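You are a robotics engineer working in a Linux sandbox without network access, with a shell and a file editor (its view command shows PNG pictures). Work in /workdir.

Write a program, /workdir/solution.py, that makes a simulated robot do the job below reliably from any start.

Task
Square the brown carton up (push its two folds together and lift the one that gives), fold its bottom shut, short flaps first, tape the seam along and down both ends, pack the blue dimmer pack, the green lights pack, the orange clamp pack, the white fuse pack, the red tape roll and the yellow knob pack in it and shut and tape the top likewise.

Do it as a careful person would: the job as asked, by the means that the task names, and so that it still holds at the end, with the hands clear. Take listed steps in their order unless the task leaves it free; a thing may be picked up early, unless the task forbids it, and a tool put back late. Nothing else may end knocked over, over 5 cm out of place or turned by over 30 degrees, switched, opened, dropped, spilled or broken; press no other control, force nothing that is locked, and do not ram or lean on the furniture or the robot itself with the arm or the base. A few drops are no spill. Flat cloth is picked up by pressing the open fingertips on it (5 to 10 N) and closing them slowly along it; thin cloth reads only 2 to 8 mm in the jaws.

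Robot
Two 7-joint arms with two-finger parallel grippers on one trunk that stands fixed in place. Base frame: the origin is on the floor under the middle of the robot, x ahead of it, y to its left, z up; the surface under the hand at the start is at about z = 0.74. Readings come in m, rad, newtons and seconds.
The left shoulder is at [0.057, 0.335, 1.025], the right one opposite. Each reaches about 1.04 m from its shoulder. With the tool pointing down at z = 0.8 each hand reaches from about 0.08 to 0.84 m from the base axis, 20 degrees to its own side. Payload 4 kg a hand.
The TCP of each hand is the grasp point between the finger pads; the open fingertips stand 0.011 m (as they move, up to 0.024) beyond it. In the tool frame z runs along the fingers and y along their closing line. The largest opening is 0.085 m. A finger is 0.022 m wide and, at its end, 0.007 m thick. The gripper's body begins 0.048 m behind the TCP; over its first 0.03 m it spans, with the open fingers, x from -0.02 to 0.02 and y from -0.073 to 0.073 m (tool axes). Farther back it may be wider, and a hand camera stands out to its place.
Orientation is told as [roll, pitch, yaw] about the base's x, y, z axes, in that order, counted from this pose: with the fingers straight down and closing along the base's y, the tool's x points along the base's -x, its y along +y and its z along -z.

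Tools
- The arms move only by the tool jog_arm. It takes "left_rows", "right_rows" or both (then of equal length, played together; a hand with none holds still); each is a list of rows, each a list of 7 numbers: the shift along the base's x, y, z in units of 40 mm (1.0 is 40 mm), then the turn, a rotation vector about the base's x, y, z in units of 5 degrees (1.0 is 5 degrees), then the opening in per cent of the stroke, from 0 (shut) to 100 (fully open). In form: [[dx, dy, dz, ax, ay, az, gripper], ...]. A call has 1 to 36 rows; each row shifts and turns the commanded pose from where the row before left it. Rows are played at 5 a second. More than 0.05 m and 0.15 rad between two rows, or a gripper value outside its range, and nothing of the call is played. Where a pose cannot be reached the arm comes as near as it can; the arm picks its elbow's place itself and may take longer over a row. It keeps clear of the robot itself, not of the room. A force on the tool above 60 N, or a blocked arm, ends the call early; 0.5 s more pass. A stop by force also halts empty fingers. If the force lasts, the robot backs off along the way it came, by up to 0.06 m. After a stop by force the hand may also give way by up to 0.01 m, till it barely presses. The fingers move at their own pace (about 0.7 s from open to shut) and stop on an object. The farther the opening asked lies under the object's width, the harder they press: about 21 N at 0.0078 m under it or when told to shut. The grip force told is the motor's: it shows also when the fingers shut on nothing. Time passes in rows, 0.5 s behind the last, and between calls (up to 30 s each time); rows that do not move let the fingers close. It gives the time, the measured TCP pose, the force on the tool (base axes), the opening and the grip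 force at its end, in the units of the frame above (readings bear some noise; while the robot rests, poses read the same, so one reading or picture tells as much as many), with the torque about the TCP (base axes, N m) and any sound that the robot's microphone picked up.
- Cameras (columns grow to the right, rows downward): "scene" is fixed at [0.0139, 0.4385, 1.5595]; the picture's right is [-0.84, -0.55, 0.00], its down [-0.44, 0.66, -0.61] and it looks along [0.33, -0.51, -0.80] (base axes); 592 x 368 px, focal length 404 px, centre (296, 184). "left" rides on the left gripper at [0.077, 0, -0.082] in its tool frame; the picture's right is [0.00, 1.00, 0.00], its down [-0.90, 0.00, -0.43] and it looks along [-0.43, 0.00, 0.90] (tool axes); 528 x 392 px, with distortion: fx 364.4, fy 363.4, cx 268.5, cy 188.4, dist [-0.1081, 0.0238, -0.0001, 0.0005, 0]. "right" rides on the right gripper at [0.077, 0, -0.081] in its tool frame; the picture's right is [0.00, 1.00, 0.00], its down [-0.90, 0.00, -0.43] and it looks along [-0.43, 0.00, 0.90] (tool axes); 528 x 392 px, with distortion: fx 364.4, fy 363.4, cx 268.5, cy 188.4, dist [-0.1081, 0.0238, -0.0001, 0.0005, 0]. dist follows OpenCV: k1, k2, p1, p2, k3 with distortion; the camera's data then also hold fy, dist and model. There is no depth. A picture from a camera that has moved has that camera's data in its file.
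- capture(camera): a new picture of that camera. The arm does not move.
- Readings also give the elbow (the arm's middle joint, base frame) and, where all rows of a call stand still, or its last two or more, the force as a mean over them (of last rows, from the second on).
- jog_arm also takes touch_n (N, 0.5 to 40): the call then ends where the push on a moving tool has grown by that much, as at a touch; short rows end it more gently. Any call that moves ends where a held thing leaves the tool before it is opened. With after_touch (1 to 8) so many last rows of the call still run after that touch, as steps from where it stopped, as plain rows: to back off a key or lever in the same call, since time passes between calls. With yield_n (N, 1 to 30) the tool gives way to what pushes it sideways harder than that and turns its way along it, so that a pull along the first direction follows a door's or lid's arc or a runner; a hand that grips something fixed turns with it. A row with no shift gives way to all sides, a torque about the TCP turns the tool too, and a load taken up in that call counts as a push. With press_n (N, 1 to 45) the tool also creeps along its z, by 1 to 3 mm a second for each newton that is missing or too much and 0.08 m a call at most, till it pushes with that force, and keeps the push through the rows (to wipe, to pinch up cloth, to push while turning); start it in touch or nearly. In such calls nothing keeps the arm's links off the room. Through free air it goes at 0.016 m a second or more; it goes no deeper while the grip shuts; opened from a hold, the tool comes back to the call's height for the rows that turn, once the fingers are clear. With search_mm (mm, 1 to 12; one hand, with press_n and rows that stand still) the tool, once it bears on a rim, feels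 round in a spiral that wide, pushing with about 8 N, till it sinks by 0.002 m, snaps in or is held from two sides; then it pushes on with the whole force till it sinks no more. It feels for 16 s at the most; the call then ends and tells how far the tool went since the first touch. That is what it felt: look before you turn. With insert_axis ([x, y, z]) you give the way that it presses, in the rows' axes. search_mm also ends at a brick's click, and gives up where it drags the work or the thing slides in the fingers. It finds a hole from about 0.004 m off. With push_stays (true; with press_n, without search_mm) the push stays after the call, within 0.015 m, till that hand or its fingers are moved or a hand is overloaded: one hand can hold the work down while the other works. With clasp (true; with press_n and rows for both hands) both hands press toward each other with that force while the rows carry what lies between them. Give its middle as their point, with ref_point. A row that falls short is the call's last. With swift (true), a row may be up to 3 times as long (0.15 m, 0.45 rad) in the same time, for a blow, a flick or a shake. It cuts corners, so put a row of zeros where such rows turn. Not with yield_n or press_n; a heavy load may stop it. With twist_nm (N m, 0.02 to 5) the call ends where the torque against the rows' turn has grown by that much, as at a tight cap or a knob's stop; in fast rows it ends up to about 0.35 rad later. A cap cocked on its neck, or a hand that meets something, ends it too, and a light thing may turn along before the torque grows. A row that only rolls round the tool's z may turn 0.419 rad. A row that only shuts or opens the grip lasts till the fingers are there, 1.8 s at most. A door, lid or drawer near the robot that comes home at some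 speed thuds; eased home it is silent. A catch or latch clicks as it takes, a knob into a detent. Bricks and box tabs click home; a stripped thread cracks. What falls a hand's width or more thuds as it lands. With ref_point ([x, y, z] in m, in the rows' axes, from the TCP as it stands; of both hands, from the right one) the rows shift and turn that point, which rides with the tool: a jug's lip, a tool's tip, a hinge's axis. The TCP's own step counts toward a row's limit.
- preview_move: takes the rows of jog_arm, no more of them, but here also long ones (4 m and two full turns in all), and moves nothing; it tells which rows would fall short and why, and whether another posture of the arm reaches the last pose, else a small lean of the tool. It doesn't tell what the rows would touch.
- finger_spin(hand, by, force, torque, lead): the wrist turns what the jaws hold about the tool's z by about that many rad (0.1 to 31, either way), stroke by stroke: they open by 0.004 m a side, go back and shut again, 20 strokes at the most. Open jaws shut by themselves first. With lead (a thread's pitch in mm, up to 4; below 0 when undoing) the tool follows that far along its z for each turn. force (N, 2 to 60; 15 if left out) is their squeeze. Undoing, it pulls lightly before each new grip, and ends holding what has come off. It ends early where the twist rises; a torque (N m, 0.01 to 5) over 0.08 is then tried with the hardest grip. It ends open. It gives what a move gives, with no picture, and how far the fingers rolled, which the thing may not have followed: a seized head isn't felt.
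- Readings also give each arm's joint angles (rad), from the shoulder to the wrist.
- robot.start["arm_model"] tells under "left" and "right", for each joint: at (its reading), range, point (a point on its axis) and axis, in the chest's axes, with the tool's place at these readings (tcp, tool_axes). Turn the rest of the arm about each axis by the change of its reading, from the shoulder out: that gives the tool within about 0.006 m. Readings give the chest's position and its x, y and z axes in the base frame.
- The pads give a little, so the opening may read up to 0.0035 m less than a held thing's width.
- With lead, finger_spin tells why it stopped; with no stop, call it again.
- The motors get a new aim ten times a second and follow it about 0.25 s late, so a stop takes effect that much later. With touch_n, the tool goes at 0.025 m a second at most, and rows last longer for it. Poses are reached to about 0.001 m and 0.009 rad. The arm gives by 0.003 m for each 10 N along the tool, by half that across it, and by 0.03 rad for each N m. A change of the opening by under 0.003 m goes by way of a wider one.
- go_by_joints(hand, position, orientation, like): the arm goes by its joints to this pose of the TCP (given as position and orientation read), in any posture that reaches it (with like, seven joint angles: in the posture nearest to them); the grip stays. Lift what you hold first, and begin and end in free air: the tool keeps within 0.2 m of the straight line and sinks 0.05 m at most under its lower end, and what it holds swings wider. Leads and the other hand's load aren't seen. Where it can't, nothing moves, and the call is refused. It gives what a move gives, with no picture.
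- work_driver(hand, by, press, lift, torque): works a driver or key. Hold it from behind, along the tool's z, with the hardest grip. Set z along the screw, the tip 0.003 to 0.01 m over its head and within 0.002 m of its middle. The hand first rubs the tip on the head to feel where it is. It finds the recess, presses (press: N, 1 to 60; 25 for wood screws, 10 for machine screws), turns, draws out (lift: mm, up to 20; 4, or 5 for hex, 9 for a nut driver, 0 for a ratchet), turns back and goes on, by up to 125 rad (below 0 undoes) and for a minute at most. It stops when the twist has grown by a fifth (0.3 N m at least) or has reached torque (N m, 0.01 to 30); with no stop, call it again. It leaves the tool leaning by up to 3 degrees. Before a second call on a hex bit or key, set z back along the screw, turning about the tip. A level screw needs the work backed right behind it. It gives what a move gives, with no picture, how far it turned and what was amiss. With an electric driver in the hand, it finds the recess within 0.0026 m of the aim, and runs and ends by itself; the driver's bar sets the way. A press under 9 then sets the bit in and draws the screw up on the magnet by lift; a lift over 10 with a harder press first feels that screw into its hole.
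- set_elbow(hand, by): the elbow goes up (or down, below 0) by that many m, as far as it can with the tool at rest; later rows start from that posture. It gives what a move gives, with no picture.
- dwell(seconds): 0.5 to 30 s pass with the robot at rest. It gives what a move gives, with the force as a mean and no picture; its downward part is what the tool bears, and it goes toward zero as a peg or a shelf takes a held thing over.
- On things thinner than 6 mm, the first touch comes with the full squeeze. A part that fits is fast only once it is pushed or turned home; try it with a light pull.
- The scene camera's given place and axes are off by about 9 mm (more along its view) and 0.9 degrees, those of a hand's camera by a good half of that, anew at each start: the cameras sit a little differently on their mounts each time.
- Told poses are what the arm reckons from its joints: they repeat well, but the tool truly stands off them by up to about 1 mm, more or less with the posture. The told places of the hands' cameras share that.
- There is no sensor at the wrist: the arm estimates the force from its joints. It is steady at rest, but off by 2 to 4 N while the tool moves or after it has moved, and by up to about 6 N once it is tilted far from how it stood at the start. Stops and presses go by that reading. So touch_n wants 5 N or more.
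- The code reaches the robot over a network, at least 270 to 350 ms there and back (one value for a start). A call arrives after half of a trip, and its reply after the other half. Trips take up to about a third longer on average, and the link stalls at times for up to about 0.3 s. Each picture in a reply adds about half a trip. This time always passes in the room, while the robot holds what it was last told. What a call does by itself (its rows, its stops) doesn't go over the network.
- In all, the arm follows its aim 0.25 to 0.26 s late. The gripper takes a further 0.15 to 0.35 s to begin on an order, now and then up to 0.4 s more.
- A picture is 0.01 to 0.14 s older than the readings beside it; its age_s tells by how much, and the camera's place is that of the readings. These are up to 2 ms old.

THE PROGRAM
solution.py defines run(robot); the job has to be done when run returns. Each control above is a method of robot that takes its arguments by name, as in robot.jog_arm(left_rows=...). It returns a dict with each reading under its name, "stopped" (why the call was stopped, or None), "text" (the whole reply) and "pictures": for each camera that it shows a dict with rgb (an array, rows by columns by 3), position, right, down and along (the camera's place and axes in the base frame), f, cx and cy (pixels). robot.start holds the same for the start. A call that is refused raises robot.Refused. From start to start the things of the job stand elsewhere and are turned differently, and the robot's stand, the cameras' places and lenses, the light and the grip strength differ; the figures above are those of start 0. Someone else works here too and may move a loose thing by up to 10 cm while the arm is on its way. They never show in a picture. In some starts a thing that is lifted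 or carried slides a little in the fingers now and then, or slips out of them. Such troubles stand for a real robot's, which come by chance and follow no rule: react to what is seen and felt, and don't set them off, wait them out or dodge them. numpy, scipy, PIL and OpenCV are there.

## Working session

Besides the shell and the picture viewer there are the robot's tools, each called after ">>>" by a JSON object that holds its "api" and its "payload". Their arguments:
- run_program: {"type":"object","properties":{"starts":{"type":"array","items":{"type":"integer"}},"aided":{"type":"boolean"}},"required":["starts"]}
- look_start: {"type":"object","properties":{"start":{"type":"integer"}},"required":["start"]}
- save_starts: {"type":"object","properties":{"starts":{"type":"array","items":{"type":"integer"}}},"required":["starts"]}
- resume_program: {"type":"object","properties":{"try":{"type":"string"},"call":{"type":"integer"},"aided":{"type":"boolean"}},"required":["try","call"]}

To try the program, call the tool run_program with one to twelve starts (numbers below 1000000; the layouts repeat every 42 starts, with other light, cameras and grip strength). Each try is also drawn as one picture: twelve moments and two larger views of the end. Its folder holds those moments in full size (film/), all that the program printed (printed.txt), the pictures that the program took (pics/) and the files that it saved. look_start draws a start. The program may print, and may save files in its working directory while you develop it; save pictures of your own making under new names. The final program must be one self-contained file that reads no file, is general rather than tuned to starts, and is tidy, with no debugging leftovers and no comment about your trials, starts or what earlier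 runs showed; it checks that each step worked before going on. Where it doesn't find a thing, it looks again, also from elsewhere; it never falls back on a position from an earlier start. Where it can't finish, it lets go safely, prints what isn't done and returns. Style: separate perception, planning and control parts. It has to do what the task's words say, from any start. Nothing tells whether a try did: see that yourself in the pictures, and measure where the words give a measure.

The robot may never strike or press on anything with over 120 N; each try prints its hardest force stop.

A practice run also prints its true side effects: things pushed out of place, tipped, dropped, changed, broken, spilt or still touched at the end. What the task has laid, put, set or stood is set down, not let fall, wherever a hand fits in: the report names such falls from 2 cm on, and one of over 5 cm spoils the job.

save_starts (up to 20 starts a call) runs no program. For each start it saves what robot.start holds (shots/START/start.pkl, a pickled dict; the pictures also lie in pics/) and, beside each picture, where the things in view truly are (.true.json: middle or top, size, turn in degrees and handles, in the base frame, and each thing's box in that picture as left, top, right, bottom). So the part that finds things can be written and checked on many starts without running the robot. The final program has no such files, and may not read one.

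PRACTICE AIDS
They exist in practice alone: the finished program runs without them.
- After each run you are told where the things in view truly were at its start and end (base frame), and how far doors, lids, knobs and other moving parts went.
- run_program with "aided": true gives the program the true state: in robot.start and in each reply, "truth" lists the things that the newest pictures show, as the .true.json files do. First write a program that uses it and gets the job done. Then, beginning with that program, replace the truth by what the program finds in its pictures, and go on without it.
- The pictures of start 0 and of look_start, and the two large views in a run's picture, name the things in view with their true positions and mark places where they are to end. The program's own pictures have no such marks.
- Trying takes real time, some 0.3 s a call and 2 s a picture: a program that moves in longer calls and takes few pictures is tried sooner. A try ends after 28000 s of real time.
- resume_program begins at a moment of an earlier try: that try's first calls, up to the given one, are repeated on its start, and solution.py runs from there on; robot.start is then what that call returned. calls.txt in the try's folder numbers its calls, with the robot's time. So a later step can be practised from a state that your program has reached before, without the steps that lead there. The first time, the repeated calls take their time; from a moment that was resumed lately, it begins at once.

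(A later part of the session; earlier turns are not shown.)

```bash
cd /workdir; cat src/b_planning.py
```

```text
# ---------------------------------------------------------------- planning

# Balls that cover the hand (x, y, z in the tool frame, radius): wrist, cameras, links, fingertips.
HAND_BALLS = np.array([
    (0, 0, -0.25, 0.046), (0, 0, -0.18, 0.046), (0, 0, -0.11, 0.046), (-0.035, 0, -0.09, 0.025),
    (0.05, 0.02, -0.17, 0.03), (0.05, -0.02, -0.17, 0.03), (0.075, 0, -0.09, 0.027),
    (0, 0.042, -0.055, 0.026), (0, -0.042, -0.055, 0.026), (0, 0.03, 0, 0.016), (0, -0.03, 0, 0.016)])
UPPER_ARM = ((0.1, 0.06), (0.25, 0.06), (0.42, 0.056), (0.6, 0.052), (0.8, 0.056), (1.0, 0.062))   # share, radius
FOREARM = ((0.25, 0.052), (0.5, 0.048), (0.75, 0.048), (1.0, 0.052))
ARM = slice(0, len(UPPER_ARM) + len(FOREARM) + 1)       # links and wrist among an arm's balls
HAND = slice(ARM.stop, None)
TIPS = slice(ARM.stop + len(HAND_BALLS) - 3, ARM.stop + len(HAND_BALLS) - 1)
NO_LOAD = np.zeros((0, 4))
BARRED = 100.0                                          # cost of a plan that can't be carried out

GOOD = 1.0                                              # cost below which no better plan is sought
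DETOUR = vec(1, 1, 0.5, 1, 0.5, 1, 0.5)                 # how far each joint may stray on a detour
SWINGS = ((0, 0, 0), (0.1, 0, 0), (0.1, 0.1, 0), (0.05, 0.04, 8), (0.16, 0, 30), (0.16, 0.04, 30))    # lift, sink, detours tried
LOST = 0.04                                             # miss (m, rad) at which an arm has lost its path

# How a hand gets to a way's start: through the poses `lead`, then by its joints through `postures`.
Plan = namedtuple('Plan', 'cost way lead postures lead_balls work_balls')


class Way:
    """One way to do a move with one hand: named stages of poses, from free air on.

    `then` holds the ways that follow it, each after the elbow has been set anew; `goal` is where it leaves its thing.
    """

    def __init__(self, cost=0.0, then=(), goal=None, **stages):
        self.cost, self.then, self.goal = cost, then, goal
        self.stages = {name: np.reshape(poses, (-1, 4, 4)) for name, poses in stages.items()}
        self.path = np.concatenate(list(self.stages.values()))

    def __getitem__(self, stage):
        return self.stages[stage]

    def at(self, pose):
        """This way, laid out in a thing's own frame, for that thing at `pose`."""
        return Way(self.cost, [way.at(pose) for way in self.then], **{n: pose @ s for n, s in self.stages.items()})


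def placed(ways, pose):
    return {hand: [way.at(pose) for way in ways[hand]] for hand in ways}


def shortfall(value, wanted, least, scale):
    """Cost of a margin that is smaller than wanted."""
    return np.maximum(0, wanted - value) / scale + BARRED * (value < least)


def awkward(q):
    """Cost of ending in a posture from which other moves are hard to reach: shoulder wound up, wrist bent backward."""
    return 2 * np.maximum(0, np.abs(q[:, 0]) - 1.5) + 2.5 * (q[:, 5] < 0)


def wrists(path):
    return path[:, :3, 3] - 0.3095 * path[:, :3, 2]


def arm_balls(shoulder, elbow, wrist, p, R, load):
    """Balls (x, y, z, radius) that cover an arm, its hand at the places p with the axes R, and its load."""
    links = [a + (b - a) * share for a, b, link in ((shoulder, elbow, UPPER_ARM), (elbow, wrist, FOREARM))
             for share, _ in link]
    hand = np.vstack([HAND_BALLS, load])
    centres = np.concatenate([np.stack(links, 1), p[:, None] + hand[:, :3] @ R.transpose(0, 2, 1)], 1)
    radii = np.concatenate([[r for _, r in UPPER_ARM + FOREARM], hand[:, 3]])
    return np.concatenate([centres, np.broadcast_to(radii[:, None], (len(p), len(radii), 1))], 2)


class Chain:
    """Kinematics of one arm, for many joint vectors at once."""

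    def __init__(self, model, chest):
        self.home = np.array(model['at'])
        self.limits = np.array(model['range'])
        self.points = np.array(model['point']) + chest
        self.axes = np.array([unit(np.array(a)) for a in model['axis']])
        u, _, vt = np.linalg.svd(np.array(model['tool_axes']).T)
        self.tool = frame(np.array(model['tcp']) + chest, u @ vt)
        self.skew = np.array([np.cross(np.eye(3), a) for a in self.axes])
        self.shoulder = self.points[1]
        self.upper, self.fore = norm(self.points[3] - self.points[1]), norm(self.points[5] - self.points[3])

    def forward(self, q):
        """Tool places, tool axes, joint places and joint axes."""
        d = (q - self.home)[..., None, None]
        turns = np.eye(3) + np.sin(d) * self.skew + (1 - np.cos(d)) * (self.skew @ self.skew)
        R, t = np.broadcast_to(np.eye(3), (len(q), 3, 3)), np.zeros((len(q), 3))
        joints, axes = np.empty((2, len(q), 7, 3))
        for i in range(7):
            joints[:, i], axes[:, i] = R @ self.points[i] + t, R @ self.axes[i]
            R = R @ turns[:, i]
            t = joints[:, i] - R @ self.points[i]
        return R @ place(self.tool) + t, R @ self.tool[:3, :3], joints, axes

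    def step(self, q, goal, damping=1e-5):
        """One least-squares step toward the goal, and the miss before it."""
        p, R, joints, axes = self.forward(q)
        J = np.concatenate([np.cross(axes, p[:, None] - joints), axes], 2)
        miss = np.hstack([place(goal) - p, Rotation.from_matrix(goal[:3, :3] @ R.transpose(0, 2, 1)).as_rotvec()])
        dq = (J @ np.linalg.solve(J.transpose(0, 2, 1) @ J + damping * np.eye(6), miss[..., None]))[..., 0]
        return q + dq / np.maximum(1, 2 * np.abs(dq).max(1, keepdims=True)), np.abs(miss).max(1)

    def margin(self, q):
        return np.minimum(q - self.limits[:, 0], self.limits[:, 1] - q).min(-1)

    def reaches(self, path):
        """A quick test: does the wrist stay within the arm's span?"""
        span = norm(wrists(np.asarray(path)) - self.shoulder, axis=1)
        return span.min() > 0.252 and span.max() < 0.728

    def elbows(self, path, swivels):
        """Where the elbow is along the path, turned from its highest place by each of the swivels."""
        line = wrists(path) - self.shoulder
        span = norm(line, axis=1, keepdims=True)
        line = line / span
        up = EZ - line * line[:, 2:]
        up /= norm(up, axis=1, keepdims=True)
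        foot = (self.upper ** 2 - self.fore ** 2 + span ** 2) / (2 * span)
        out = cos(swivels)[:, None, None] * up + sin(swivels)[:, None, None] * np.cross(line, up)
        return self.shoulder + line * foot + out * np.sqrt(self.upper ** 2 - foot ** 2)

    def elbow_choices(self, q, pose):
        """For each posture, those that come of raising or lowering the elbow with the tool at rest; and by how much."""
        way = np.repeat((1, -1), len(q))[:, None]
        postures = [np.vstack([q, q])]
        for _ in range(12):
            p, _, joints, axes = self.forward(postures[-1])
            free = np.linalg.svd(np.concatenate([np.cross(axes, p[:, None] - joints), axes], 2))[0][:, :, -1]
            rise = (np.cross(axes[:, :3], joints[:, 3:4] - joints[:, :3])[..., 2] * free[:, :3]).sum(1, keepdims=True)
            moved = self.step(postures[-1] + 0.16 * way * np.sign(rise) * free, pose)[0]
            postures.append(np.where((self.margin(moved)[:, None] > 0.08) & (np.abs(rise) > 0.012), moved, postures[-1]))
        postures = np.concatenate(np.split(np.stack(postures, 1)[:, ::2], 2), 1)
        heights = self.forward(postures.reshape(-1, 7))[2][:, 3, 2].reshape(len(q), -1)
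        return postures, heights - heights[:, :1]

    def postures(self, goal, tries=120):
        q = np.random.default_rng(0).uniform(*self.limits.T, (tries, 7))
        for i in range(20):
            q, miss = self.step(q, goal, 1e-3 if i < 15 else 1e-5)
        q = wrap(q, 2 * np.pi)
        return q[(miss < 1e-3) & (self.margin(q) > 0.06)]

    def track(self, q, path):
        """Joint angles along the path from each start q, as the arm's own control finds them."""
        course, worst = [], np.zeros(len(q))
        for goal in path:
            q, _ = self.step(q, goal)
            q, miss = self.step(q, goal)
            course.append(q)
            worst = np.maximum(worst, miss)
        return np.stack(course, 1), worst

    def balls(self, q, load=NO_LOAD):
        """Balls (x, y, z, radius) that cover the arm and its load; q may have any leading shape."""
        p, R, joints, _ = self.forward(q.reshape(-1, 7))
        balls = arm_balls(joints[:, 1], joints[:, 3], joints[:, 5], p, R, load)
        return balls.reshape(*q.shape[:-1], -1, 4)


def ball_gap(a, b):
    """Smallest gap between two sets of balls (last but one axis)."""
    d = norm(a[..., :, None, :3] - b[..., None, :, :3], axis=-1) - a[..., :, None, 3] - b[..., None, :, 3]
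    return d.min((-1, -2))


def apart(a, b):
    """Cost of two arms coming so near to each other."""
    return shortfall(np.min(ball_gap(a, b)), 0.045, 0.008, 0.025)


class Room:
    """What the arms must keep clear of: the robot's stand, the table, the wall, the unseen air above, named blocks."""

    def __init__(self):
        self.front_x, self.wall_y = 0.2, -0.68
        self.blocks = {}

    def put(self, name, pose, size):
        self.blocks[name] = inverse(pose), np.asarray(size) / 2

    def drop(self, name):
        self.blocks.pop(name, None)

    def gap(self, balls, but=()):
        p = balls[..., :3]
        x, y, z = np.moveaxis(p, -1, 0)
        gaps = [y - self.wall_y, np.hypot(x + 0.05, y) - 0.04, np.maximum(0.6 - x, 1.45 - z),
                np.hypot(np.hypot(x - 0.06, np.abs(y) - 0.33), np.maximum(z - 0.96, 0)) - 0.05]
        if 'table' not in but:
            gaps.append(z - TABLE_Z)
        for name, (into, half) in self.blocks.items():
            if name not in but:
                out = np.abs(apply(into, p)) - half
                gaps.append(norm(np.maximum(out, 0), axis=-1) + np.minimum(out.max(-1), 0))
        return np.minimum.reduce(gaps) - balls[..., 3]


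class Planner:
    """Chooses among ways to do a move, and finds the postures and approaches for it."""

    def __init__(self, start, room):
        self.room = room
        self.chains = {h: Chain(start['arm_model'][h], np.array(start['chest position'])) for h in HANDS}

    def margins(self, balls, joint_margin, touches):
        """What has to stay large along a course: (margin, wanted, least, scale of its cost)."""
        hand = (0.035, 0.008, 0.02) if touches is None else (0.015, -0.004, 0.015)
        return [(self.room.gap(balls[:, :, 2:ARM.stop]).min(2), 0.06, 0.015, 0.03),
                (self.room.gap(balls[:, :, HAND], touches or ()).min(2), *hand),
                (ball_gap(balls[:, :, :len(UPPER_ARM)], balls[:, :, HAND]), 0.05, 0.015, 0.02),
                (joint_margin, 0.25, 0.05, 0.12)]

    def rate(self, hand, course, load, touches=None):
        """Cost of each joint course, and its balls.

        `touches` names what the hand works on. Without it the course leads through the air,
        and it is enough that no margin gets smaller than it is at the course's ends.
        """
        chain = self.chains[hand]
        balls = chain.balls(course, load)
        margins = self.margins(balls, chain.margin(course), touches)
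        if touches is None:
            ends = [np.minimum(m[:, 0], np.maximum(m[:, -1], 0)) for m, *_ in margins]
            margins = [(m, np.minimum(wanted, end), np.minimum(least, end - 0.15 * scale), scale)
                       for end, (m, wanted, least, scale) in zip(ends, margins)]
        cost = sum(shortfall(m.min(1), *limits) for m, *limits in margins)
        if course.shape[1] > 1:
            cost += shortfall(-np.abs(np.diff(course, axis=1)).max((1, 2)), -0.3, -0.9, 0.15)
        return cost, balls

    def rate_work(self, hand, q, way, path, load, touches):
        """Cost of doing a way, whose fine path is given, from each posture q; and the balls along that path."""
        chain = self.chains[hand]
        course, miss = chain.track(q, path)
        cost, balls = self.rate(hand, course, load, touches)
        cost += way.cost + BARRED * (miss > LOST) + awkward(course[:, -1])
        if way.then:
            cost[np.argsort(cost)[10:]] = BARRED
            hopeful = cost < BARRED
            q = course[hopeful, -1]
            for sequel in way.then if hopeful.any() else ():
                more, _, q = self.rate_sequel(hand, q, sequel, load, touches)
                cost[hopeful] += more
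        return cost, balls

    def rate_sequel(self, hand, q, way, load, touches):
        """For each posture: the cost of a way after the best change of the elbow's height, that change, the last posture."""
        chain = self.chains[hand]
        postures, rises = chain.elbow_choices(q, way.path[0])
        course, miss = chain.track(postures.reshape(-1, 7), refine(way.path)[0])
        cost = (self.rate(hand, course, load, touches)[0] + BARRED * (miss > LOST)).reshape(rises.shape) + np.abs(rises)
        best = np.arange(len(q)), cost.argmin(1)
        return cost[best], rises[best], course[:, -1].reshape(postures.shape)[best]

    def ease(self, hand, way, load, touches):
        """A quick guess at a way's cost, for an arm that has the best of a few elbow places at each pose."""
        chain, path = self.chains[hand], np.concatenate([part.path for part in (way, *way.then)])
        if not chain.reaches(path):
            return BARRED
        swivels = np.arange(-40, 61, 20) * -SIDE[hand]
        elbow, poses = chain.elbows(path, swivels).reshape(-1, 3), np.tile(path, (len(swivels), 1, 1))
        wrist = wrists(poses)
        balls = arm_balls(chain.shoulder, elbow, wrist, poses[:, :3, 3], poses[:, :3, :3], load)
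        bend = np.arccos(np.clip(((wrist - elbow) * poses[:, :3, 2]).sum(1) / chain.fore, -1, 1))
        spare = np.minimum(chain.limits[5, 1] - bend, 8 * (0.735 - norm(wrist - chain.shoulder, axis=1)))
        cost = sum(shortfall(m, *limits) for m, *limits in self.margins(balls[:, None], spare[:, None], touches))
        return way.cost + (cost.reshape(len(swivels), -1) + np.abs(swivels)[:, None] / 400).min(0).max()

    def ease_of(self, ways, touches, load=NO_LOAD):
        """The same for a move: each hand takes its easiest way."""
        return sum(min(self.ease(hand, way, load, touches) for way in ways[hand]) for hand in ways)

    def rate_pair(self, ways, touches, loads):
        """Cost of a two-handed move from the best postures, however these are reached."""
        fine, options = iter(refine(*(way.path for h in HANDS for way in ways[h]))), []
        for h in HANDS:
            starts = [(self.chains[h].postures(path[0]), way, path) for way, path in zip(ways[h], fine) if self.chains[h].reaches(path)]
            rated = [self.rate_work(h, *start, loads[h], touches) for start in starts if len(start[0])]
            if not rated:
                return BARRED
            options.append([np.concatenate([part[i][np.argsort(part[0])[:4]] for part in rated]) for i in (0, 1)])
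        (left, left_balls), (right, right_balls) = options
        return min(a + b + apart(A, B) for a, A in zip(left, left_balls) for b, B in zip(right, right_balls))

    def squeeze(self, poses, touches):
        """Cost of how near a hand comes to things at these poses."""
        balls = np.concatenate([np.column_stack([apply(pose, HAND_BALLS[:, :3]), HAND_BALLS[:, 3]]) for pose in poses])
        return shortfall(self.room.gap(balls, touches).min(), 0.02, -0.006, 0.012)

    def leads(self, hand, start, goal):
        """Ways through the air from one pose to another: straight, over, or back toward the arm's own side."""
        twist = np.degrees(turn_between(start, goal)[2])
        home = vec(0.36, 0.22 * SIDE[hand], 1.12)
        for extra in (0, -360 * np.sign(twist)) if abs(twist) > 80 else (0,):
            for lift, pull in ((0, 0), (0.09, 0), (0.05, 0.45), (0.1, 0.8)):
                vias = [blend(start, goal, share) for share in (0.25, 0.5, 0.75)]
                yield [frame(place(M) + EZ * lift + (home - place(M)) * pull, rz(extra * (i + 1) / 4) @ M[:3, :3])
                       for i, M in enumerate(vias)] + [goal] if extra or lift else [goal]

    def direct_plans(self, hand, q0, start, way, path, load, touches):
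        """Plans that go through the air to the start of a fine path in the posture the arm has."""
        chain, found = self.chains[hand], []
        for lead in self.leads(hand, start, path[0]):
            fine, = refine([start] + lead)
            if chain.reaches(fine[1:]):
                course, miss = chain.track(q0[None], fine)
                lead_cost, lead_balls = self.rate(hand, course, load)
                if miss[0] > LOST or lead_cost[0] > BARRED:
                    continue
                work_cost, work_balls = self.rate_work(hand, course[:, -1], way, path, load, touches)
                cost = lead_cost[0] + work_cost[0] + 0.012 * len(fine)
                found.append(Plan(cost, way, lead, [], lead_balls[0], work_balls[0]))
                if cost < GOOD:
                    break
        return found

    def swung_plans(self, hand, q0, start, way, path, load, touches, other=None):
        """Plans that swing the arm by its joints into another posture for the path, if need be round the `other` arm."""
        chain, found = self.chains[hand], []
        postures = chain.postures(path[0])
        if not len(postures):
            return found
        work_cost, work_balls = self.rate_work(hand, postures, way, path, load, touches)
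        work_cost += 0.3 + 0.25 * np.abs(postures - q0).max(1)
        keep = np.array([i for i in np.argsort(work_cost)[:12] if work_cost[i] < BARRED], int)
        for lift, sink, detours in SWINGS if len(keep) else ():
            up, down = refine([start, raised(start, lift)])[0], refine([path[0], raised(path[0], sink)])[0]
            (before, miss_up), (after, miss_down) = chain.track(q0[None], up), chain.track(postures[keep], down)
            i, after, miss_down = (np.repeat(a, max(detours, 1), 0) for a in (keep, after, miss_down))
            first, last = np.repeat(before[:, -1:], len(i), 0), after[:, -1:]
            via = (first + last) / 2 + np.random.default_rng(0).normal(0, 0.45 * bool(detours), first.shape) * DETOUR
            if detours:     # some come in from their own side
                via[::2] = last[::2] + 0.3 * (via - (first + last) / 2)[::2] - 0.7 * np.eye(7)[0]
            swings = [a + (b - a) * np.linspace(0, 1, 12)[:, None] for a, b in ((first, via), (via, last))]
            course = np.concatenate([np.repeat(before, len(i), 0), *swings, after[:, ::-1]], 1)
            cost, balls = self.rate(hand, course, load)
            cost += work_cost[i] + BARRED * (np.maximum(miss_up, miss_down) > LOST) + lift + sink + 0.5 * bool(detours)
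            for j in np.flatnonzero(cost < BARRED) if other is not None else ():
                cost[j] += apart(balls[j], other)
            found += [Plan(cost[j], way, up[-1:] if lift else [], [via[j, 0], last[j, 0]] if detours else [last[j, 0]],
                           balls[j], work_balls[i[j]]) for j in np.argsort(cost)[:6]]
            if cost.min() < (BARRED if detours else work_cost.min() + 0.4):
                break
        return found

    def choose(self, arms, ways, touches):
        """The best of the ways for one hand or both: (cost, [(hand, plan), ...] in the order to approach)."""
        ways = {h: [way for way in ways[h] if self.chains[h].reaches(way.path)] for h in ways}
        if not all(ways.values()):
            return BARRED, None
        fine = iter(refine(*(way.path for h in ways for way in ways[h])))
        ways = {h: [(way, next(fine)) for way in ways[h]] for h in ways}
        now = {h: self.chains[h].balls(arms.joints(h), arms.load[h]) for h in HANDS}
        plans, best = {h: [] for h in ways}, (BARRED, None)

        for effort in ('direct', 'swung', 'swung round'):
            others = {h: plans[h][0].work_balls[0] if plans.get(h) else now[h] for h in HANDS}
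            for h in ways:
                search = {'direct': self.direct_plans, 'swung': self.swung_plans,
                          'swung round': functools.partial(self.swung_plans, other=others[OTHER[h]])}[effort]
                found = [plan for way, path in ways[h]
                         for plan in cheapest(search(h, arms.joints(h), arms.aim[h], way, path, arms.load[h], touches), 6)]
                plans[h] = cheapest(plans[h], 14) + cheapest(found, 14)
            best = best_order(plans, now, best)
            if best[0] < (GOOD * len(ways) if effort == 'direct' else BARRED):
                break
        return best


def cheapest(plans, count):
    return sorted((plan for plan in plans if plan.cost < BARRED), key=lambda plan: plan.cost)[:count]


def best_order(plans, now, best):
    """The plans, one for each hand, and their order, that keep the arms apart and cost least, if less than `best`."""
    for chosen in itertools.product(*plans.values()):
        cost = sum(plan.cost for plan in chosen)
        for order in itertools.permutations(zip(plans, chosen)) if cost < best[0] else ():
            (first, a), (_, b) = order[0], order[-1]
            clash = apart(a.lead_balls, now[OTHER[first]])
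            if len(order) == 2:
                clash += apart(b.lead_balls, a.work_balls[0]) + apart(a.work_balls, b.work_balls)
            else:
                clash += apart(a.work_balls, now[OTHER[first]])
            if cost + clash < best[0]:
                best = (cost + clash, order)
    return best
```

```bash
cd /workdir; cat src/c_moves.py
```

```text
# ---------------------------------------------------------------- planning: the moves
# A move is a dict of the ways in which each hand can do its part, mostly in the frame of the thing worked on.
# The flat carton's frame lies on the table under the middle of its lower long wall, y toward the left fold.
# The squared carton's frame is in its middle, x along the seam, z toward the end that is being worked on.
# The tape gun's frame is in its roller, x toward the nose, y toward the roll.

CLASP_OPENING = 0.06
STRADDLE_OPENING = 0.07
HOLD_OPENING = 0.04
TURNING_STYLES = ((1, 33, 60), (1, 33, 72), (1, 47, 60), (1, 47, 72), (1, 60, 72), (-1, 60, 33), (-1, 60, 47), (-1, 60, 60))

GUN_PICK = frame((-0.188, 0.0335, 0), ry(-14) @ rz(180) @ DOWN)             # the hand on the lying gun
GUN_GRIP = frame((-0.1946, 0.0335, -0.005), ry(-35.7) @ rz(180) @ DOWN)     # with the handle's end against the palm
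GUN_NOSE = vec(0.012, 0, -GUN_HALF)
GUN_BALLS = np.array([(0, 0, 0, 0.028), (-0.05, 0.025, 0, 0.035), (-0.105, 0.058, 0, 0.06), (-0.16, 0.035, 0, 0.03),
                      (-0.24, 0.0335, 0, 0.02), (-0.285, 0.0335, 0, 0.027)])


def gun_load(grip):
    return np.column_stack([apply(inverse(grip), GUN_BALLS[:, :3]), GUN_BALLS[:, 3]])


def sighting(point, distance, R):
    """The hand's pose at which a point lies `distance` from its camera, amid what the fingers leave clear of the picture."""
    return with_point(point, R @ DOWN, (0.077 - distance * sin(16), 0, distance * cos(16) - 0.082))


def surveying(point, yaw, pitch):
    return [Way(abs(more) / 40, view=sighting(point, distance, rz(yaw) @ ry(pitch + more)))
            for distance, more in ((0.43, 0), (0.41, 12), (0.45, -12))]


def viewing(hand, point, distance, yaw, side=None):
    """Look at a point from above, or from `side`; best with the picture's rows along the bearing `yaw`."""
    tilts = (0, 15, 30) if side is None else (50, 35)
    side = unit(vec(0.06 - point[0], 0.335 * SIDE[hand] - point[1], 0)) if side is None else side
    return {hand: [Way(cost + abs(tilt - tilts[0]) / 60,
                       view=sighting(point, distance + more, about(np.cross(EZ, side), tilt) @ rz(yaw + turn) @ ry(10)))
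                   for turn, cost, more in ((-90, 0, 0), (90, 0, 0), (0, 0.3, 0.03), (180, 0.3, 0.03)) for tilt in tilts]}


def parking(hand, work):
    """Hold the hand high on its own side, well away from the place of work."""
    spots = [vec(x, y * SIDE[hand], 1.12) for x, y in ((0.4, 0.36), (0.36, 0.46), (0.32, 0.56), (0.28, 0.66))]
    return {hand: [Way(abs(turn) / 400 + 0.1 * i + 8 * max(0, 0.42 - norm((spot - work)[:2])), park=frame(spot, rz(turn) @ DOWN))
                   for i, spot in enumerate(spots) for turn in (0, -90, 90, 180)]}


def dragging(start, goal):
    """Slide the flat carton over the table under the open fingertips."""
    def tips(z, turn, lean):
        return with_point((0, -0.07, z), rz(turn) @ ry(-lean) @ DOWN, (-FINGER * np.sign(lean), 0, tip_depth(STROKE)))

    course = [blend(start, goal, share) for share in np.linspace(0, 1, 4)]
    return [{hand: [Way(lean / 100, hover=start @ tips(0.12, turn, lean), above=start @ tips(0.025, turn, lean),
                        press=start @ tips(0.004, turn, lean), drag=course @ tips(0.004, turn, lean),
                        clear=goal @ tips(0.1, turn, lean)) for turn in (0,) for lean in (0, 20)]}
            for hand in ('right', 'left')]


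def squaring(higher=0.0):
    """Push the folds together till the right one rises, lead it up and then past upright, as card springs back."""
    def left(y, lean):
        return with_point((0, y, 2 * FINGER * sin(lean)), rx(-lean) @ rz(-90) @ DOWN, (-FINGER, 0, tip_depth(CLASP_OPENING)))

    def right(y, z, lean, finger, yaw):
        side = finger * (STROKE / 2 + 0.001 * (finger + 1)) * cos(yaw)
        return with_point((0, y, z), rx(lean) @ rz(yaw) @ DOWN, (0, side, tip_depth(STROKE)))

    def inward(a):
        return np.interp(a, (8, 20, 45), (0.025, 0.008, 0.002)), 0.11 * (1 - cos(a))

    def backing(a):
        return left(LENGTH / 2 - sum(inward(a)), np.interp(a, (20, 50, 90), (9, 13, 26)))

    def lifting(a, yaw):
        press, slide = inward(a)
        rise = WIDTH * sin(a) + np.interp(a, (8, 20, 90), (0.0087 + higher, 0.0024, -0.001))
        return right(-LENGTH / 2 - slide + press - WIDTH * cos(a), rise, 25, -1, yaw)

    def leaning(a, lean, yaw):
        return right(-LENGTH / 2 - 0.115 + STROKE - WIDTH * cos(a), 0.0035 + 0.137 * sin(a), lean, 1, yaw)

    opening, rising, over = (4, 8, 12, 16, 20), (30, 45, 60, 75, 90), np.linspace(99, 137, 5)
    near, up = left(LENGTH / 2 + 0.007, 9), backing(90)
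    away = shifted(up, (0, 0.16, 0.24))
    ways = {'left': [Way(hover=raised(near, 0.12), above=raised(near, 0.02), down=near, push=backing(0),
                         open=[backing(a) for a in opening], rise=[backing(a) for a in rising], level=[up] * 2,
                         leave=[shifted(up, (0, 0.03, 0)), away], over=[away] * 5, back=[away] * 3)], 'right': []}
    for yaw in (0, 180):
        near, up = right(-LENGTH / 2 - WIDTH - 0.010, 0.0087 + higher, 25, -1, yaw), leaning(90, 0, yaw)
        ways['right'].append(Way(
            hover=raised(near, 0.12), above=raised(near, 0.02), down=near, push=lifting(0, yaw),
            open=[lifting(a, yaw) for a in opening], rise=[lifting(a, yaw) for a in rising],
            level=[leaning(90, 25, yaw), up], leave=[up] * 2, over=[leaning(a, 0, yaw) for a in over],
            back=[leaning(115, 0, yaw), up, raised(up, 0.08)]))
    return ways


def wall_grip(normal, lean, slant, side, point):
    """Both fingertips on a wall; the hand stands `slant` degrees off it, toward `lean`, and may rock past 90."""
    R = axes_from(-(normal * sin(slant) + lean * cos(slant)), side * (normal * cos(slant) - lean * sin(slant)))
    edge = np.sign(cos(slant))
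    return with_point(point + lean * FINGER * edge, R, (-FINGER * side * edge, 0, tip_depth(CLASP_OPENING)))


def clasping(course, goal, axis, half, middle, styles):
    """Clasp the carton by the two walls that face along `axis` and lead it through `course`.

    A style is the direction that the hand leans to, the side of its camera and its slant at each pose.
    """
    ways = {hand: [] for hand in HANDS}
    for hand, (lean, side, slants) in itertools.product(HANDS, styles):
        normal, slants = axis * SIDE[hand], np.broadcast_to(slants, len(course))
        grips = [pose @ wall_grip(normal, lean, slant, side, middle + normal * (half - 0.006)) for pose, slant in zip(course, slants)]
        near, part = (shifted(grips[i], course[i][:3, :3] @ normal * 0.028) for i in (0, -1))
        ways[hand].append(Way(goal=goal, hover=raised(near, 0.1), near=near, clasp=grips[0], course=grips[1:-1],
                              land=grips[-1], part=part, clear=raised(part, 0.1)))
    return ways


def skimming(poses, corners, lifts):
    """The poses with the carton's lowest corner so far over the table."""
    return [raised(pose, TABLE_Z + lift - apply(pose, corners)[:, 2].min())
            for pose, lift in zip(poses, np.broadcast_to(lifts, len(poses)))]


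def standing_up(start, goal):
    poses = skimming([blend(start, goal, share) for share in np.linspace(0, 1, 10)], TUBE.corners, 0.015)
    leans = [EZ * sin(a) - EY * cos(a) for a in (20, 40, 60, 80)]
    styles = [(lean, side, slant) for lean in leans for side, slant in ((1, 33), (1, 47), (-1, 66))]
    return clasping([start] + poses + [goal], goal, EX, END, vec(0, 0, 0), styles)


def turning_over(start, middle):
    """Bring the carton to the pose `middle`, and turn it there end over end."""
    poses = [blend(start, middle, share) for share in np.linspace(0, 1, 4)]
    poses += [middle @ frame(R=ry(a)) for a in np.linspace(0, 180, 13)[1:]]
    shares = np.r_[np.zeros(5), np.linspace(0, 1, 13)[1:], 1]
    lifts = np.interp(shares[1:-1], (0, 0.3, 0.8, 1), (0.015, 0.05, 0.06, 0.03))
    course = [start] + skimming(poses, BOTTOM_TAPED.corners, lifts) + skimming(poses[-1:], BOTTOM_TAPED.corners, 0)
    styles = [(EZ, side, np.interp(shares, (0, 0.3, 0.7, 1), (first, 80, 100, 180 - last)))
              for side, first, last in TURNING_STYLES]
    return clasping(course, course[-1] @ frame(R=ry(180)), EY, WIDTH / 2 + CARD, EZ * -0.028, styles)


def reaching_sides():
    """The first part of turning the carton over."""
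    return {hand: [Way(hover=way['hover'], near=way['near']) for way in ways]
            for hand, ways in turning_over(np.eye(4), np.eye(4)).items()}


def swinging(start, goal, lift):
    """Pinch a long flap and swing the empty carton round by it; one move for each hand."""
    course = [raised(blend(start, goal, share), lift) for share in np.linspace(0, 1, 5)]
    grips = [frame((0, side * (WIDTH + CARD) / 2, RIM + 0.05), ry(pitch) @ rz(turn) @ DOWN)
             for side, turn, pitch in itertools.product((-1, 1), (0, 180), (0, -25, 25))]
    back = frame((0, 0, -0.07))
    return [{hand: [Way(hover=start @ grip @ back, pinch=start @ grip, lift=course[0] @ grip, course=course[1:] @ grip,
                        land=goal @ grip, clear=goal @ grip @ back) for grip in grips]} for hand in ('right', 'left')]


def hinge_of(side):
    """For the carton's sides in the order +x, +y, -x, -y: the outward direction, and the middle of the upper flap's crease."""
    outward = rz(90 * side) @ EX
    return outward, outward * vec(LENGTH + CARD, WIDTH + CARD, 0) / 2 + EZ * (RIM if side % 2 else RIM - CARD)


def leaning_out(outward, lean, aside):
    return about(outward, aside) @ axes_from(-(EZ * cos(lean) + outward * sin(lean)), outward)


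def folding(side, shape, last, radius, leans):
    """Push a flap in with shut fingers. `leans` holds choices of (outward, sideways) lean of the hand."""
    def tip(angle, lean, aside):
        run, face = EZ * cos(angle) - outward * sin(angle), outward * cos(angle) + EZ * sin(angle)
        R = leaning_out(outward, np.interp(angle, (110, 135), (lean, 9)), aside)
        point = hinge + run * np.interp(angle, (0, 90), (0.05, radius)) + face * (CARD / 2 + FINGER * abs(face @ R[:, 0]))
        return with_point(point, R, (0, 0, tip_depth(0)))

    (outward, hinge), first = hinge_of(side), min(shape[1 + side], 0)
    return [Way(abs(lean[1]) / 100, hover=shifted(tip(first, *lean), outward * 0.025 + EZ * 0.04),
                beside=shifted(tip(first, *lean), outward * 0.025), start=[tip(0, *lean), tip(24, *lean)],
                fold=[tip(a, *lean) for a in np.linspace(24, last, 8)[1:]],
                back=[tip(a, *lean) for a in np.linspace(last, 40, 5)[1:]] + [shifted(tip(40, *lean), outward * 0.04 + EZ * 0.06)])
            for lean in leans]


def short_flaps(shape, empty):
    """In the empty carton they can be folded so far that they stay level."""
    last, leans = (152, ((15, 0),)) if empty else (112, ((15, 0), (15, -20)))
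    return {hand: folding(1 - SIDE[hand], shape, last, 0.05, leans) for hand in HANDS}


def long_leans(hand):
    return (30, 0), (45, 0), (30, -20 * SIDE[hand]), (30, 20 * SIDE[hand])


def long_flaps(shape, hands=HANDS):
    return {hand: folding(2 - SIDE[hand], shape, 97, 0.04, long_leans(hand)) for hand in hands}


def spreading(shape):
    """Bend both long flaps a little outward from inside, so that the short ones pass between them."""
    def ways(side, leans):
        def finger(angle, lean, aside):
            edge = hinge + (FLAP + CARD / 2) * (EZ * cos(angle) - outward * sin(angle))
            return with_point(edge - outward * CARD / 2, leaning_out(outward, lean, aside), (FINGER, 0, tip_depth(0) - 0.02))

        (outward, hinge), first = hinge_of(side), max(shape[1 + side], 0) + 12
        return [Way(abs(lean[1]) / 100, hover=raised(finger(first, *lean), 0.06), inside=finger(first, *lean),
                    spread=[finger(0, *lean), finger(-22, *lean)], back=[finger(5, *lean), raised(finger(5, *lean), 0.05)]) for lean in leans]

    return {hand: ways(2 - SIDE[hand], long_leans(hand)) for hand in HANDS}


def pressing(spot, depth, opening, turns, height=0.09):
    """The left hand's fingertips come down on a spot of the carton's top, with any of the turns given."""
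    return {'left': [Way(cost, **{stage: with_point((*spot, TOP + z), R @ DOWN, (0, 0, tip_depth(opening)))
                                  for stage, z in (('hover', height), ('press', -depth))}) for R, cost in turns]}


def keeping_short_flaps():
    return pressing((0, 0.028), 0.009, STROKE, [(rx(-3) @ rz(-90), 0), (rx(-10) @ rz(-90), 0.3)])


def straddling():
    """Hold both long flaps down, a finger on each."""
    turns = [(rz(yaw) @ ry(-lean), abs(yaw) / 150) for yaw, lean in ((0, 8), (0, 15), (-25, 8), (-25, 15), (-40, 22))]
    return pressing((-0.047, 0), 0.007, STRADDLE_OPENING, turns, 0.07)


def steadying():
    """Hold the carton down behind the gun."""
    turns = [(rz(yaw) @ rx(-lean) @ rz(-90), yaw / 150 + abs(lean - 30) / 50) for yaw in (0, 30) for lean in (30, 45)]
    return pressing((0.045, 0.02), 0.007, HOLD_OPENING, turns, 0.05)


def taping(grip):
    """Roll up the far end, along the seam and down the near end, and tilt the blade into the tape."""
    def at(*marks):
        return [frame((x, 0, TOP + z), ry(pitch) @ rx(90)) @ grip for x, z, pitch in marks]

    out, on = END + ROLLER, ROLLER - 0.004
    middle = Way(along=at((0.03, on, 86), (0, on, 74), (-0.03, on - 0.002, 62), (-0.06, on - 0.004, 50), (-0.09, on - 0.006, 38)))
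    near = Way(corner=at((-0.09, on - 0.006, 38), (0.002 - END, on, 37), (-out, on + 0.003, 37), (-out - 0.009, 0.002, 37),
                         (-out - 0.008, -0.014, 37)),
               press=at((0.008 - out, -0.014, 37)), leg=at((0.008 - out, -0.046, 37)), cut=at((0.008 - out, -0.046, 55)),
               leave=at((-out - 0.012, -0.044, 56), (-out - 0.025, -0.036, 66), (-out - 0.03, -0.01, 70)))
    return {'right': [Way(then=(middle, near), hover=at((out + 0.015, 0.08, 68)),
                          beside=at((out + 0.018, 0.03, 74), (out + 0.018, -0.015, 86), (out + 0.015, -0.048, 86)),
                          press=at((out - 0.014, -0.048, 86)), leg=at((out - 0.014, -0.01, 86)),
                          corner=at((out - 0.005, 0.004, 86), (END + 0.003, ROLLER, 86), (END - 0.006, on + 0.003, 86), (END - 0.016, on, 86)),
                          along=at((0.03, on, 86)))]}


def starting_tape(grip):
    """The left hand holds the flaps down while the right one begins to tape."""
    move = taping(grip)
    rest = len(move['right'][0].path) - 1
    return {'left': [Way(way.cost, hover=way['hover'], press=[way['press'][0]] * rest) for way in straddling()['left']], **move}


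def tilted_gun(grip, angle):
    """The hand's pose when it keeps its pitch while the gun, held by `grip`, turns about its nose on the table."""
    return frame(GUN_NOSE + ry(angle) @ (place(grip) - GUN_NOSE), GUN_PICK[:3, :3])


def taking_gun():
    """Lift the handle with a light grip, so that the gun swivels till the handle's end rests against the palm."""
    swivel = [tilted_gun(GUN_PICK, a) for a in range(5, 31, 5)]
    return {'right': [Way(hover=raised(GUN_PICK, 0.12), above=raised(GUN_PICK, 0.03), grip=GUN_PICK, swivel=swivel,
                          lift=raised(swivel[-1], 0.13))]}


def laying_gun(grip):
    tilt = np.degrees(np.arcsin(grip[0, 2]) - np.arcsin(GUN_PICK[0, 2]))
    lower = [tilted_gun(grip, a) for a in np.linspace(tilt, 0.6, 5)]
    return {'right': [Way(hover=raised(lower[0], 0.1), above=raised(lower[0], 0.01), lower=lower, clear=raised(lower[-1], 0.12))]}


def good_grip(good):
    """The hand on a good, across its width; it leans so that it keeps clear of the carton's end."""
    _, width, height = good.size
    pitch = np.interp(abs(good.along), (0.02, 0.021, 0.045, 0.062), (-12, 12, 12, 20))
    grip = with_point((0, 0, height / 2 - min(0.022, height - 0.006)), ry(pitch) @ rz(180) @ DOWN,
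                      (FINGER * np.sign(pitch), 0, tip_depth(width)))
    grip[0, 3] = 0.012 * sin(pitch)
    return grip


def packing(good, pose, box):
    """Take a good and set it on its place in the carton: the ways, for either hand."""
    length, width, height = good.size
    grip, high, ways = good_grip(good), place(box)[2] + RIM + FLAP + 0.06, []
    for facing in (0 if good.along < 0 else 180,) if abs(good.along) > 0.02 else (0, 180):
        put = box @ frame((good.along, 0, FLOOR + good.base + height / 2 + 0.001), rz(facing)) @ grip
        over = raised(put, high - place(put)[2])
        for turn in range(0, 360, 180 if length != width else 90):
            pick = pose @ frame(R=rz(turn)) @ grip
            up = blend(pick, over, 0.15)
            up[2, 3] = high
            ways.append(Way(hover=raised(pick, 0.1), above=raised(pick, 0.03), grip=pick, lift=raised(pick, 0.07),
                            course=[up, over], near=raised(put, 0.02), put=put, clear=over))
    return ways
```

```bash
cd /workdir; cat src/d_control.py src/e1_pictures.py
```

```text
# ---------------------------------------------------------------- control

class Arms:
    """The two arms: queues rows for them, plays the rows and keeps the latest readings."""

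    ROW_TIME = 0.2
    ROWS_A_CALL = 36

    def __init__(self, robot, planner):
        self.robot, self.planner, self.read = robot, planner, robot.start
        self.aim = {h: self.pose(h) for h in HANDS}         # where the queued rows end
        self.opening = {h: STROKE for h in HANDS}
        self.load = {h: NO_LOAD for h in HANDS}
        self.holding = {}                                   # for each hand that holds something: its width
        self.queue, self.heard = [], []

    def call(self, name, **arguments):
        reply = getattr(self.robot, name)(**arguments)
        for sounds in re.findall(r'heard: (.*)', reply['text']):
            self.heard += sounds.split(', ')
        if 'left_position' in reply:
            self.read = reply
        return reply

    def check_hold(self):
        for hand, width in list(self.holding.items()):
            if abs(self.width(hand) - width) > 0.007:
                self.queue, self.aim = [], {h: self.pose(h) for h in HANDS}
                self.let_go(hand)
                raise Lost(f'the {hand} hand has lost its hold')

    def let_go(self, hand):
        self.holding.pop(hand, None)
        self.load[hand] = NO_LOAD

    def pose(self, hand):
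        turn = Rotation.from_euler('xyz', self.read[hand + '_orientation']).as_matrix()
        return frame(self.read[hand + '_position'], turn @ DOWN)

    def joints(self, hand):
        return np.array(self.read[hand + '_joint angles'])

    def force(self, hand):
        return np.array(self.read[hand + '_ft_force'])

    def width(self, hand):
        return self.read[hand + '_width']

    def picture(self, camera):
        return self.call('capture', camera=camera)['pictures'][camera]

    def add(self, paths, speed=0.24, turn=0.74, opening=None):
        """Queue a path (or one pose) for each of the hands named, to be played together."""
        self.opening.update(opening or {})
        paths = {h: np.reshape(path, (-1, 4, 4)) for h, path in paths.items()}
        for i in range(max(map(len, paths.values()))):
            goal = {h: path[min(i, len(path) - 1)] for h, path in paths.items()}
            n = max(pieces(self.aim[h], goal[h], speed * self.ROW_TIME, turn * self.ROW_TIME) for h in goal)
            for j in range(n):
                poses = {h: blend(self.aim[h], goal[h], (j + 1) / n) for h in goal}
                self.queue.append((dict(self.aim) if j == 0 else {**self.queue[-1][0], **self.queue[-1][1]},
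                                   poses, dict(self.opening)))
            self.aim.update(goal)
        return self

    def follow(self, ways, stage, speed=0.24, turn=0.74, opening=None):
        """Queue one stage of each hand's way; with `opening`, all these hands take it."""
        return self.add({h: way[stage] for h, way in ways.items()}, speed, turn,
                        None if opening is None else dict.fromkeys(ways, opening))

    def pause(self, hands, rows, opening=None):
        """Queue rows that stand still."""
        return self.add({h: [self.aim[h]] * rows for h in hands}, opening=None if opening is None else dict.fromkeys(hands, opening))

    def play(self, **options):
        """Play the queue. Returns whether it ended early at a touch."""
        queue, self.queue = self.queue, []
        while queue:
            part, queue = queue[:self.ROWS_A_CALL], queue[self.ROWS_A_CALL:]
            hands = [h for h in HANDS if any(h in poses for _, poses, _ in part)]
            rows = {h + '_rows': [self.row(before[h], poses.get(h, before[h]), opening[h])
                                  for before, poses, opening in part] for h in hands}
            stop = self.call('jog_arm', **rows, **options)['stopped']
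            self.check_hold()
            if not stop:
                continue
            goal, row = dict(self.aim), re.search(r'row (\d+)', stop)
            self.aim = {h: self.pose(h) for h in HANDS}
            if 'touch_n' in options and 'touch' in stop:
                return True
            if 'left the tool' not in stop or not row:
                raise Trouble('an arm was stopped: ' + stop)
            left_over = part[int(row.group(1)) - 1:] + queue        # a pushing hand came free: go on
            before, poses, opening = left_over[0]
            self.add({**before, **poses}, opening=opening)
            queue, self.queue = self.queue + left_over[1:], []
            self.aim, self.opening = goal, dict(left_over[-1][2])
        return False

    @staticmethod
    def row(before, after, opening):
        step, turn = (place(after) - place(before)) / 0.04, np.degrees(turn_between(before, after)) / 5
        return [*map(float, step), *map(float, turn), float(np.clip(100 * opening / STROKE, 0, 100))]

    def move(self, paths, speed=0.24, turn=0.74, opening=None, **options):
        return self.add(paths, speed, turn, opening).play(**options)

    def swing(self, hand, postures):
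        """Go straight through joint space to each of the postures. Returns whether the robot let it."""
        self.play()
        for goal in postures:
            start = self.joints(hand)
            steps = np.linspace(start, goal, int(np.abs(goal - start).max() / 1.1) + 2)
            for before, q in zip(steps, steps[1:]):
                if not (self.go_to(hand, q) or self.go_to(hand, (before + q) / 2) and self.go_to(hand, q)):
                    return False
        return True

    def go_to(self, hand, q):
        p, R, _, _ = self.planner.chains[hand].forward(q[None])
        angles = Rotation.from_matrix(R[0] @ DOWN).as_euler('xyz')
        try:
            stop = self.call('go_by_joints', hand=hand, position=p[0].tolist(), orientation=angles.tolist(), like=q.tolist())['stopped']
        except self.robot.Refused:
            return False
        self.aim[hand] = self.pose(hand)
        self.check_hold()
        if stop:
            raise Trouble('an arm was stopped: ' + stop)
        return True

    def set_elbow_for(self, hand, way, touches):
        """With the tool at rest, put the elbow where it is best for a way that goes on from here."""
        self.play()
        cost, rise, _ = self.planner.rate_sequel(hand, self.joints(hand)[None], way, self.load[hand], touches)
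        say('elbow', cost, rise)
        if abs(rise[0]) > 0.003:
            self.call('set_elbow', hand=hand, by=float(rise[0]))

    def grasp(self, hand, width, opening=0):
        """Shut the fingers on something that is `width` wide."""
        self.pause([hand], 1, opening).play()
        self.holding[hand] = width
        self.check_hold()

    def release(self, hand, opening):
        self.play()
        self.let_go(hand)
        self.pause([hand], 1, opening).play()

    def approach(self, moves, touches=(), opening=None):
        """Choose among moves, and among their ways, and go to the start. Returns each hand's way, or None."""
        self.play()
        cost, order = BARRED, None
        for move in moves if isinstance(moves, list) else [moves]:
            cost, order = min((cost, order), self.planner.choose(self, move, touches), key=lambda pair: pair[0])
            if cost < GOOD * len(move):
                break
        if order is None:
            return None
        plans = dict(order)
        if opening is not None:
            self.opening.update({h: opening[h] if isinstance(opening, dict) else opening for h in plans})
        if len(order) == 2 and not any(plan.postures for plan in plans.values()) and \
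                ball_gap(plans['left'].lead_balls[:, None], plans['right'].lead_balls).min() > 0.04:
            self.add({h: refine([self.aim[h]] + plan.lead, step=0.047, turn=0.146)[0][1:] for h, plan in order})
        else:
            for hand, plan in order:
                if plan.lead:
                    self.add({hand: plan.lead})
                if plan.postures:
                    if not self.swing(hand, plan.postures):
                        return None
                    self.add({hand: plan.way.path[0]})
        self.play()
        self.aim.update({h: self.pose(h) for h in plans})
        return {h: plan.way for h, plan in order}


# ---------------------------------------------------------------- perception: pictures

BEARINGS = 16                       # directions in which edges are told apart
MARGIN = 24                         # px by which a picture grows when its distortion is taken out
WHITE = (0.2, 0.11)                 # chroma of white under the room's light
HUES = {'red': (0, 11), 'orange': (27, 7), 'wood': (41, 5), 'brown': (42, 9),       # middle and spread
        'yellow': (58, 7), 'green': (165, 22), 'blue': (208, 11)}


def finger_hulls(opening):
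    """Corners (tool frame) of convex parts that cover the fingers and their links."""
    y, z = opening / 2, tip_depth(opening)
    parts = ([(y - 0.001, z + 0.005), (y + 0.01, z + 0.005), (y + 0.018, z - 0.042), (y - 0.001, z - 0.042)],
             [(y - 0.001, z - 0.032), (y + 0.04, z - 0.04), (0.075, -0.058), (0.005, -0.058)])
    return [np.array([(x, side * a, b) for a, b in part for x in (-0.014, 0.014)]) for part in parts for side in (1, -1)]


@functools.lru_cache(None)
def edge_kernel(bearing):
    """Answers to a short straight edge that runs along this bearing."""
    v, u = np.mgrid[-10:11, -10:11]
    along, across = u * cos(bearing) + v * sin(bearing), v * cos(bearing) - u * sin(bearing)
    kernel = across * np.exp(-(across / 1.1) ** 2 / 2 - (along / 4.5) ** 2 / 2)
    return np.float32(2 * kernel / np.abs(kernel).sum())


class View:
    """One picture without its distortion, the camera's pose, and which pixels the robot leaves clear."""

    def __init__(self, picture, mount):
        u, _, vt = np.linalg.svd(np.column_stack([picture[axis] for axis in ('right', 'down', 'along')]))
        self.told = frame(picture['position'], u @ vt)
        self.pose = self.told @ mount
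        lens = np.array([(picture['f'], 0, picture['cx']), (0, picture.get('fy', picture['f']), picture['cy']), (0, 0, 1.0)])
        self.K = lens + MARGIN * np.outer((1, 1, 0), EZ)
        rows, columns = picture['rgb'].shape[:2]
        u, v = cv2.initUndistortRectifyMap(lens, np.array(picture.get('dist', np.zeros(5)), float), None, self.K,
                                           (columns + 2 * MARGIN, rows + 2 * MARGIN), cv2.CV_32F)
        self.rgb = cv2.remap(np.ascontiguousarray(picture['rgb']), u, v, cv2.INTER_CUBIC, borderMode=cv2.BORDER_REPLICATE)
        self.clear = np.uint8((u > 2) & (u < columns - 3) & (v > 2) & (v < rows - 3))
        self.maps = {}

    def pixels(self, points):
        """Column, row and depth of points in the base frame."""
        u, v, depth = np.moveaxis(apply(inverse(self.pose), points) @ self.K.T, -1, 0)
        return u / np.maximum(depth, 0.005), v / np.maximum(depth, 0.005), depth

    def hide_hull(self, corners):
        u, v, _ = self.pixels(corners)
        cv2.fillConvexPoly(self.clear, cv2.convexHull(np.int32(np.column_stack([u, v]))), 0)

    def hide_balls(self, balls):
        for u, v, depth, radius in zip(*self.pixels(balls[:, :3]), balls[:, 3]):
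            if depth > 2 * radius:
                cv2.circle(self.clear, (int(u), int(v)), int(1.1 * radius * self.K[0, 0] / depth), 0, -1)

    def index(self, u, v):
        """Where these pixels lie in a flattened map; those outside come to lie on its empty border."""
        rows, columns = self.clear.shape
        return np.clip(v + 0.5, 0, rows - 1).astype(np.int32) * columns + np.clip(u + 0.5, 0, columns - 1).astype(np.int32)

    def at(self, image, points):
        return image.ravel()[self.index(*self.pixels(points)[:2])]

    def halved(self):
        """The same at half the size, for things so near that their edges are soft."""
        view = copy.copy(self)
        view.rgb, view.K, view.maps = cv2.pyrDown(self.rgb), np.diag([0.5, 0.5, 1]) @ self.K, {}
        view.clear = np.ascontiguousarray(self.clear[::2, ::2])
        view.clear[-1], view.clear[:, -1] = 0, 0
        return view

    def edges(self, slack):
        """For each bearing, by how much an edge within `slack` px of a pixel stands out from its surroundings."""
        if 'edges' not in self.maps:
            r, g, b = np.moveaxis(np.log(self.rgb + np.float32(20)), -1, 0)
            image = np.dstack([(r + g + b) / 3, 1.5 * (r - g), 1.2 * (g - b)])
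            answers = [norm(cv2.filter2D(image, -1, edge_kernel(180 * i / BEARINGS)), axis=2) for i in range(BEARINGS)]
            level = cv2.GaussianBlur(np.mean(answers, 0), (0, 0), 5)
            self.maps['edges'] = [a * a / (a * a + (0.025 + 1.2 * level) ** 2) for a in answers]
        if slack not in self.maps:
            disc = cv2.getStructuringElement(cv2.MORPH_ELLIPSE, (2 * slack + 1,) * 2)
            wide = [cv2.GaussianBlur(cv2.dilate(a, disc), (0, 0), 0.6 + slack / 3) for a in self.maps['edges']]
            self.maps[slack] = np.array([(a - cv2.blur(a, (31 + 4 * slack,) * 2)) * self.clear for a in wide])
        return self.maps[slack]

    def chroma(self):
        """Each pixel's colour, apart from its brightness: how far toward red, and how far from blue toward green."""
        if 'chroma' not in self.maps:
            r, g, b = np.moveaxis(np.log(cv2.GaussianBlur(self.rgb, (0, 0), 0.8) + np.float32(6)), -1, 0)
            self.maps['chroma'] = r - (g + b) / 2 - WHITE[0], 0.866 * (g - b) - WHITE[1]
        return self.maps['chroma']

    def colour(self, name):
        """How much each pixel is of the colour named, from 0 to 1."""
        if name not in self.maps:
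            x, y = self.chroma()
            hue, strength = atan2(y, x), np.hypot(x, y)
            if name == 'white':
                like = np.clip(2 - strength / 0.12, 0, 1) * np.clip(self.rgb.mean(2) / 40 - 1.5, 0, 1)
            else:
                like = np.exp(-(wrap(hue - HUES[name][0]) / HUES[name][1]) ** 2 / 2) * np.clip(strength / 0.12 - 1, 0, 1)
            self.maps[name] = np.float32(like * self.clear)
        return self.maps[name]

    def features(self):
        """Rays (camera frame) to marked points of the picture, and their descriptors."""
        if 'features' not in self.maps:
            finder = cv2.SIFT_create(1500, contrastThreshold=0.015, enable_precise_upscale=True)
            points, descriptors = finder.detectAndCompute(cv2.cvtColor(self.rgb, cv2.COLOR_RGB2GRAY), cv2.erode(self.clear, np.ones((9, 9))))
            rays = np.reshape([(*point.pt, 1) for point in points], (-1, 3)) @ inverse(self.K).T
            self.maps['features'] = rays / norm(rays, axis=1, keepdims=True), descriptors
        return self.maps['features']


def ray_miss(A, B, a, b):
    """By what angle (rad) the rays a of a camera at A and b of one at B fail to meet."""
    a, b, base = a @ A[:3, :3].T, b @ B[:3, :3].T, unit(place(B) - place(A))
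    across_a, across_b = np.cross(base, a), np.cross(base, b)
    return (across_a * b).sum(1) / np.sqrt((across_a ** 2 + across_b ** 2).sum(1))


def mount_error(views):
    """How a hand's camera sits off its told place: so that rays to the same points meet, from all these views."""
    def mount(x):
        return frame(x[:3] * 0.003, Rotation.from_rotvec(x[3:] * 0.005).as_matrix())

    def misses(x, scatter):
        parts = [(ray_miss(A @ mount(x), B @ mount(x), a, b) / scatter, min(1, 25 / len(a))) for A, B, a, b in pairs]
        return np.concatenate([2 * x] + [np.sign(miss) * np.sqrt(weight * np.log1p(miss ** 2)) for miss, weight in parts])

    pairs = []
    for first, second in itertools.combinations(views, 2):
        (a, marks_a), (b, marks_b) = first.features(), second.features()
        if min(len(a), len(b)) < 8 or norm(place(first.told) - place(second.told)) < 0.04:
            continue
        i, j = np.reshape([(m.queryIdx, m.trainIdx) for m, rival in cv2.BFMatcher().knnMatch(marks_a, marks_b, k=2)
                           if m.distance < 0.7 * rival.distance], (-1, 2)).astype(int).T
        good = np.abs(ray_miss(first.told, second.told, a[i], b[j])) < 0.05
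        if good.sum() >= 8:
            pairs.append((first.told, second.told, a[i[good]], b[j[good]]))
    x = np.zeros(6)
    for scatter in (0.008, 0.003, 0.0012):
        x = optimize.least_squares(misses, x, args=(scatter,)).x
    return mount(x)
```

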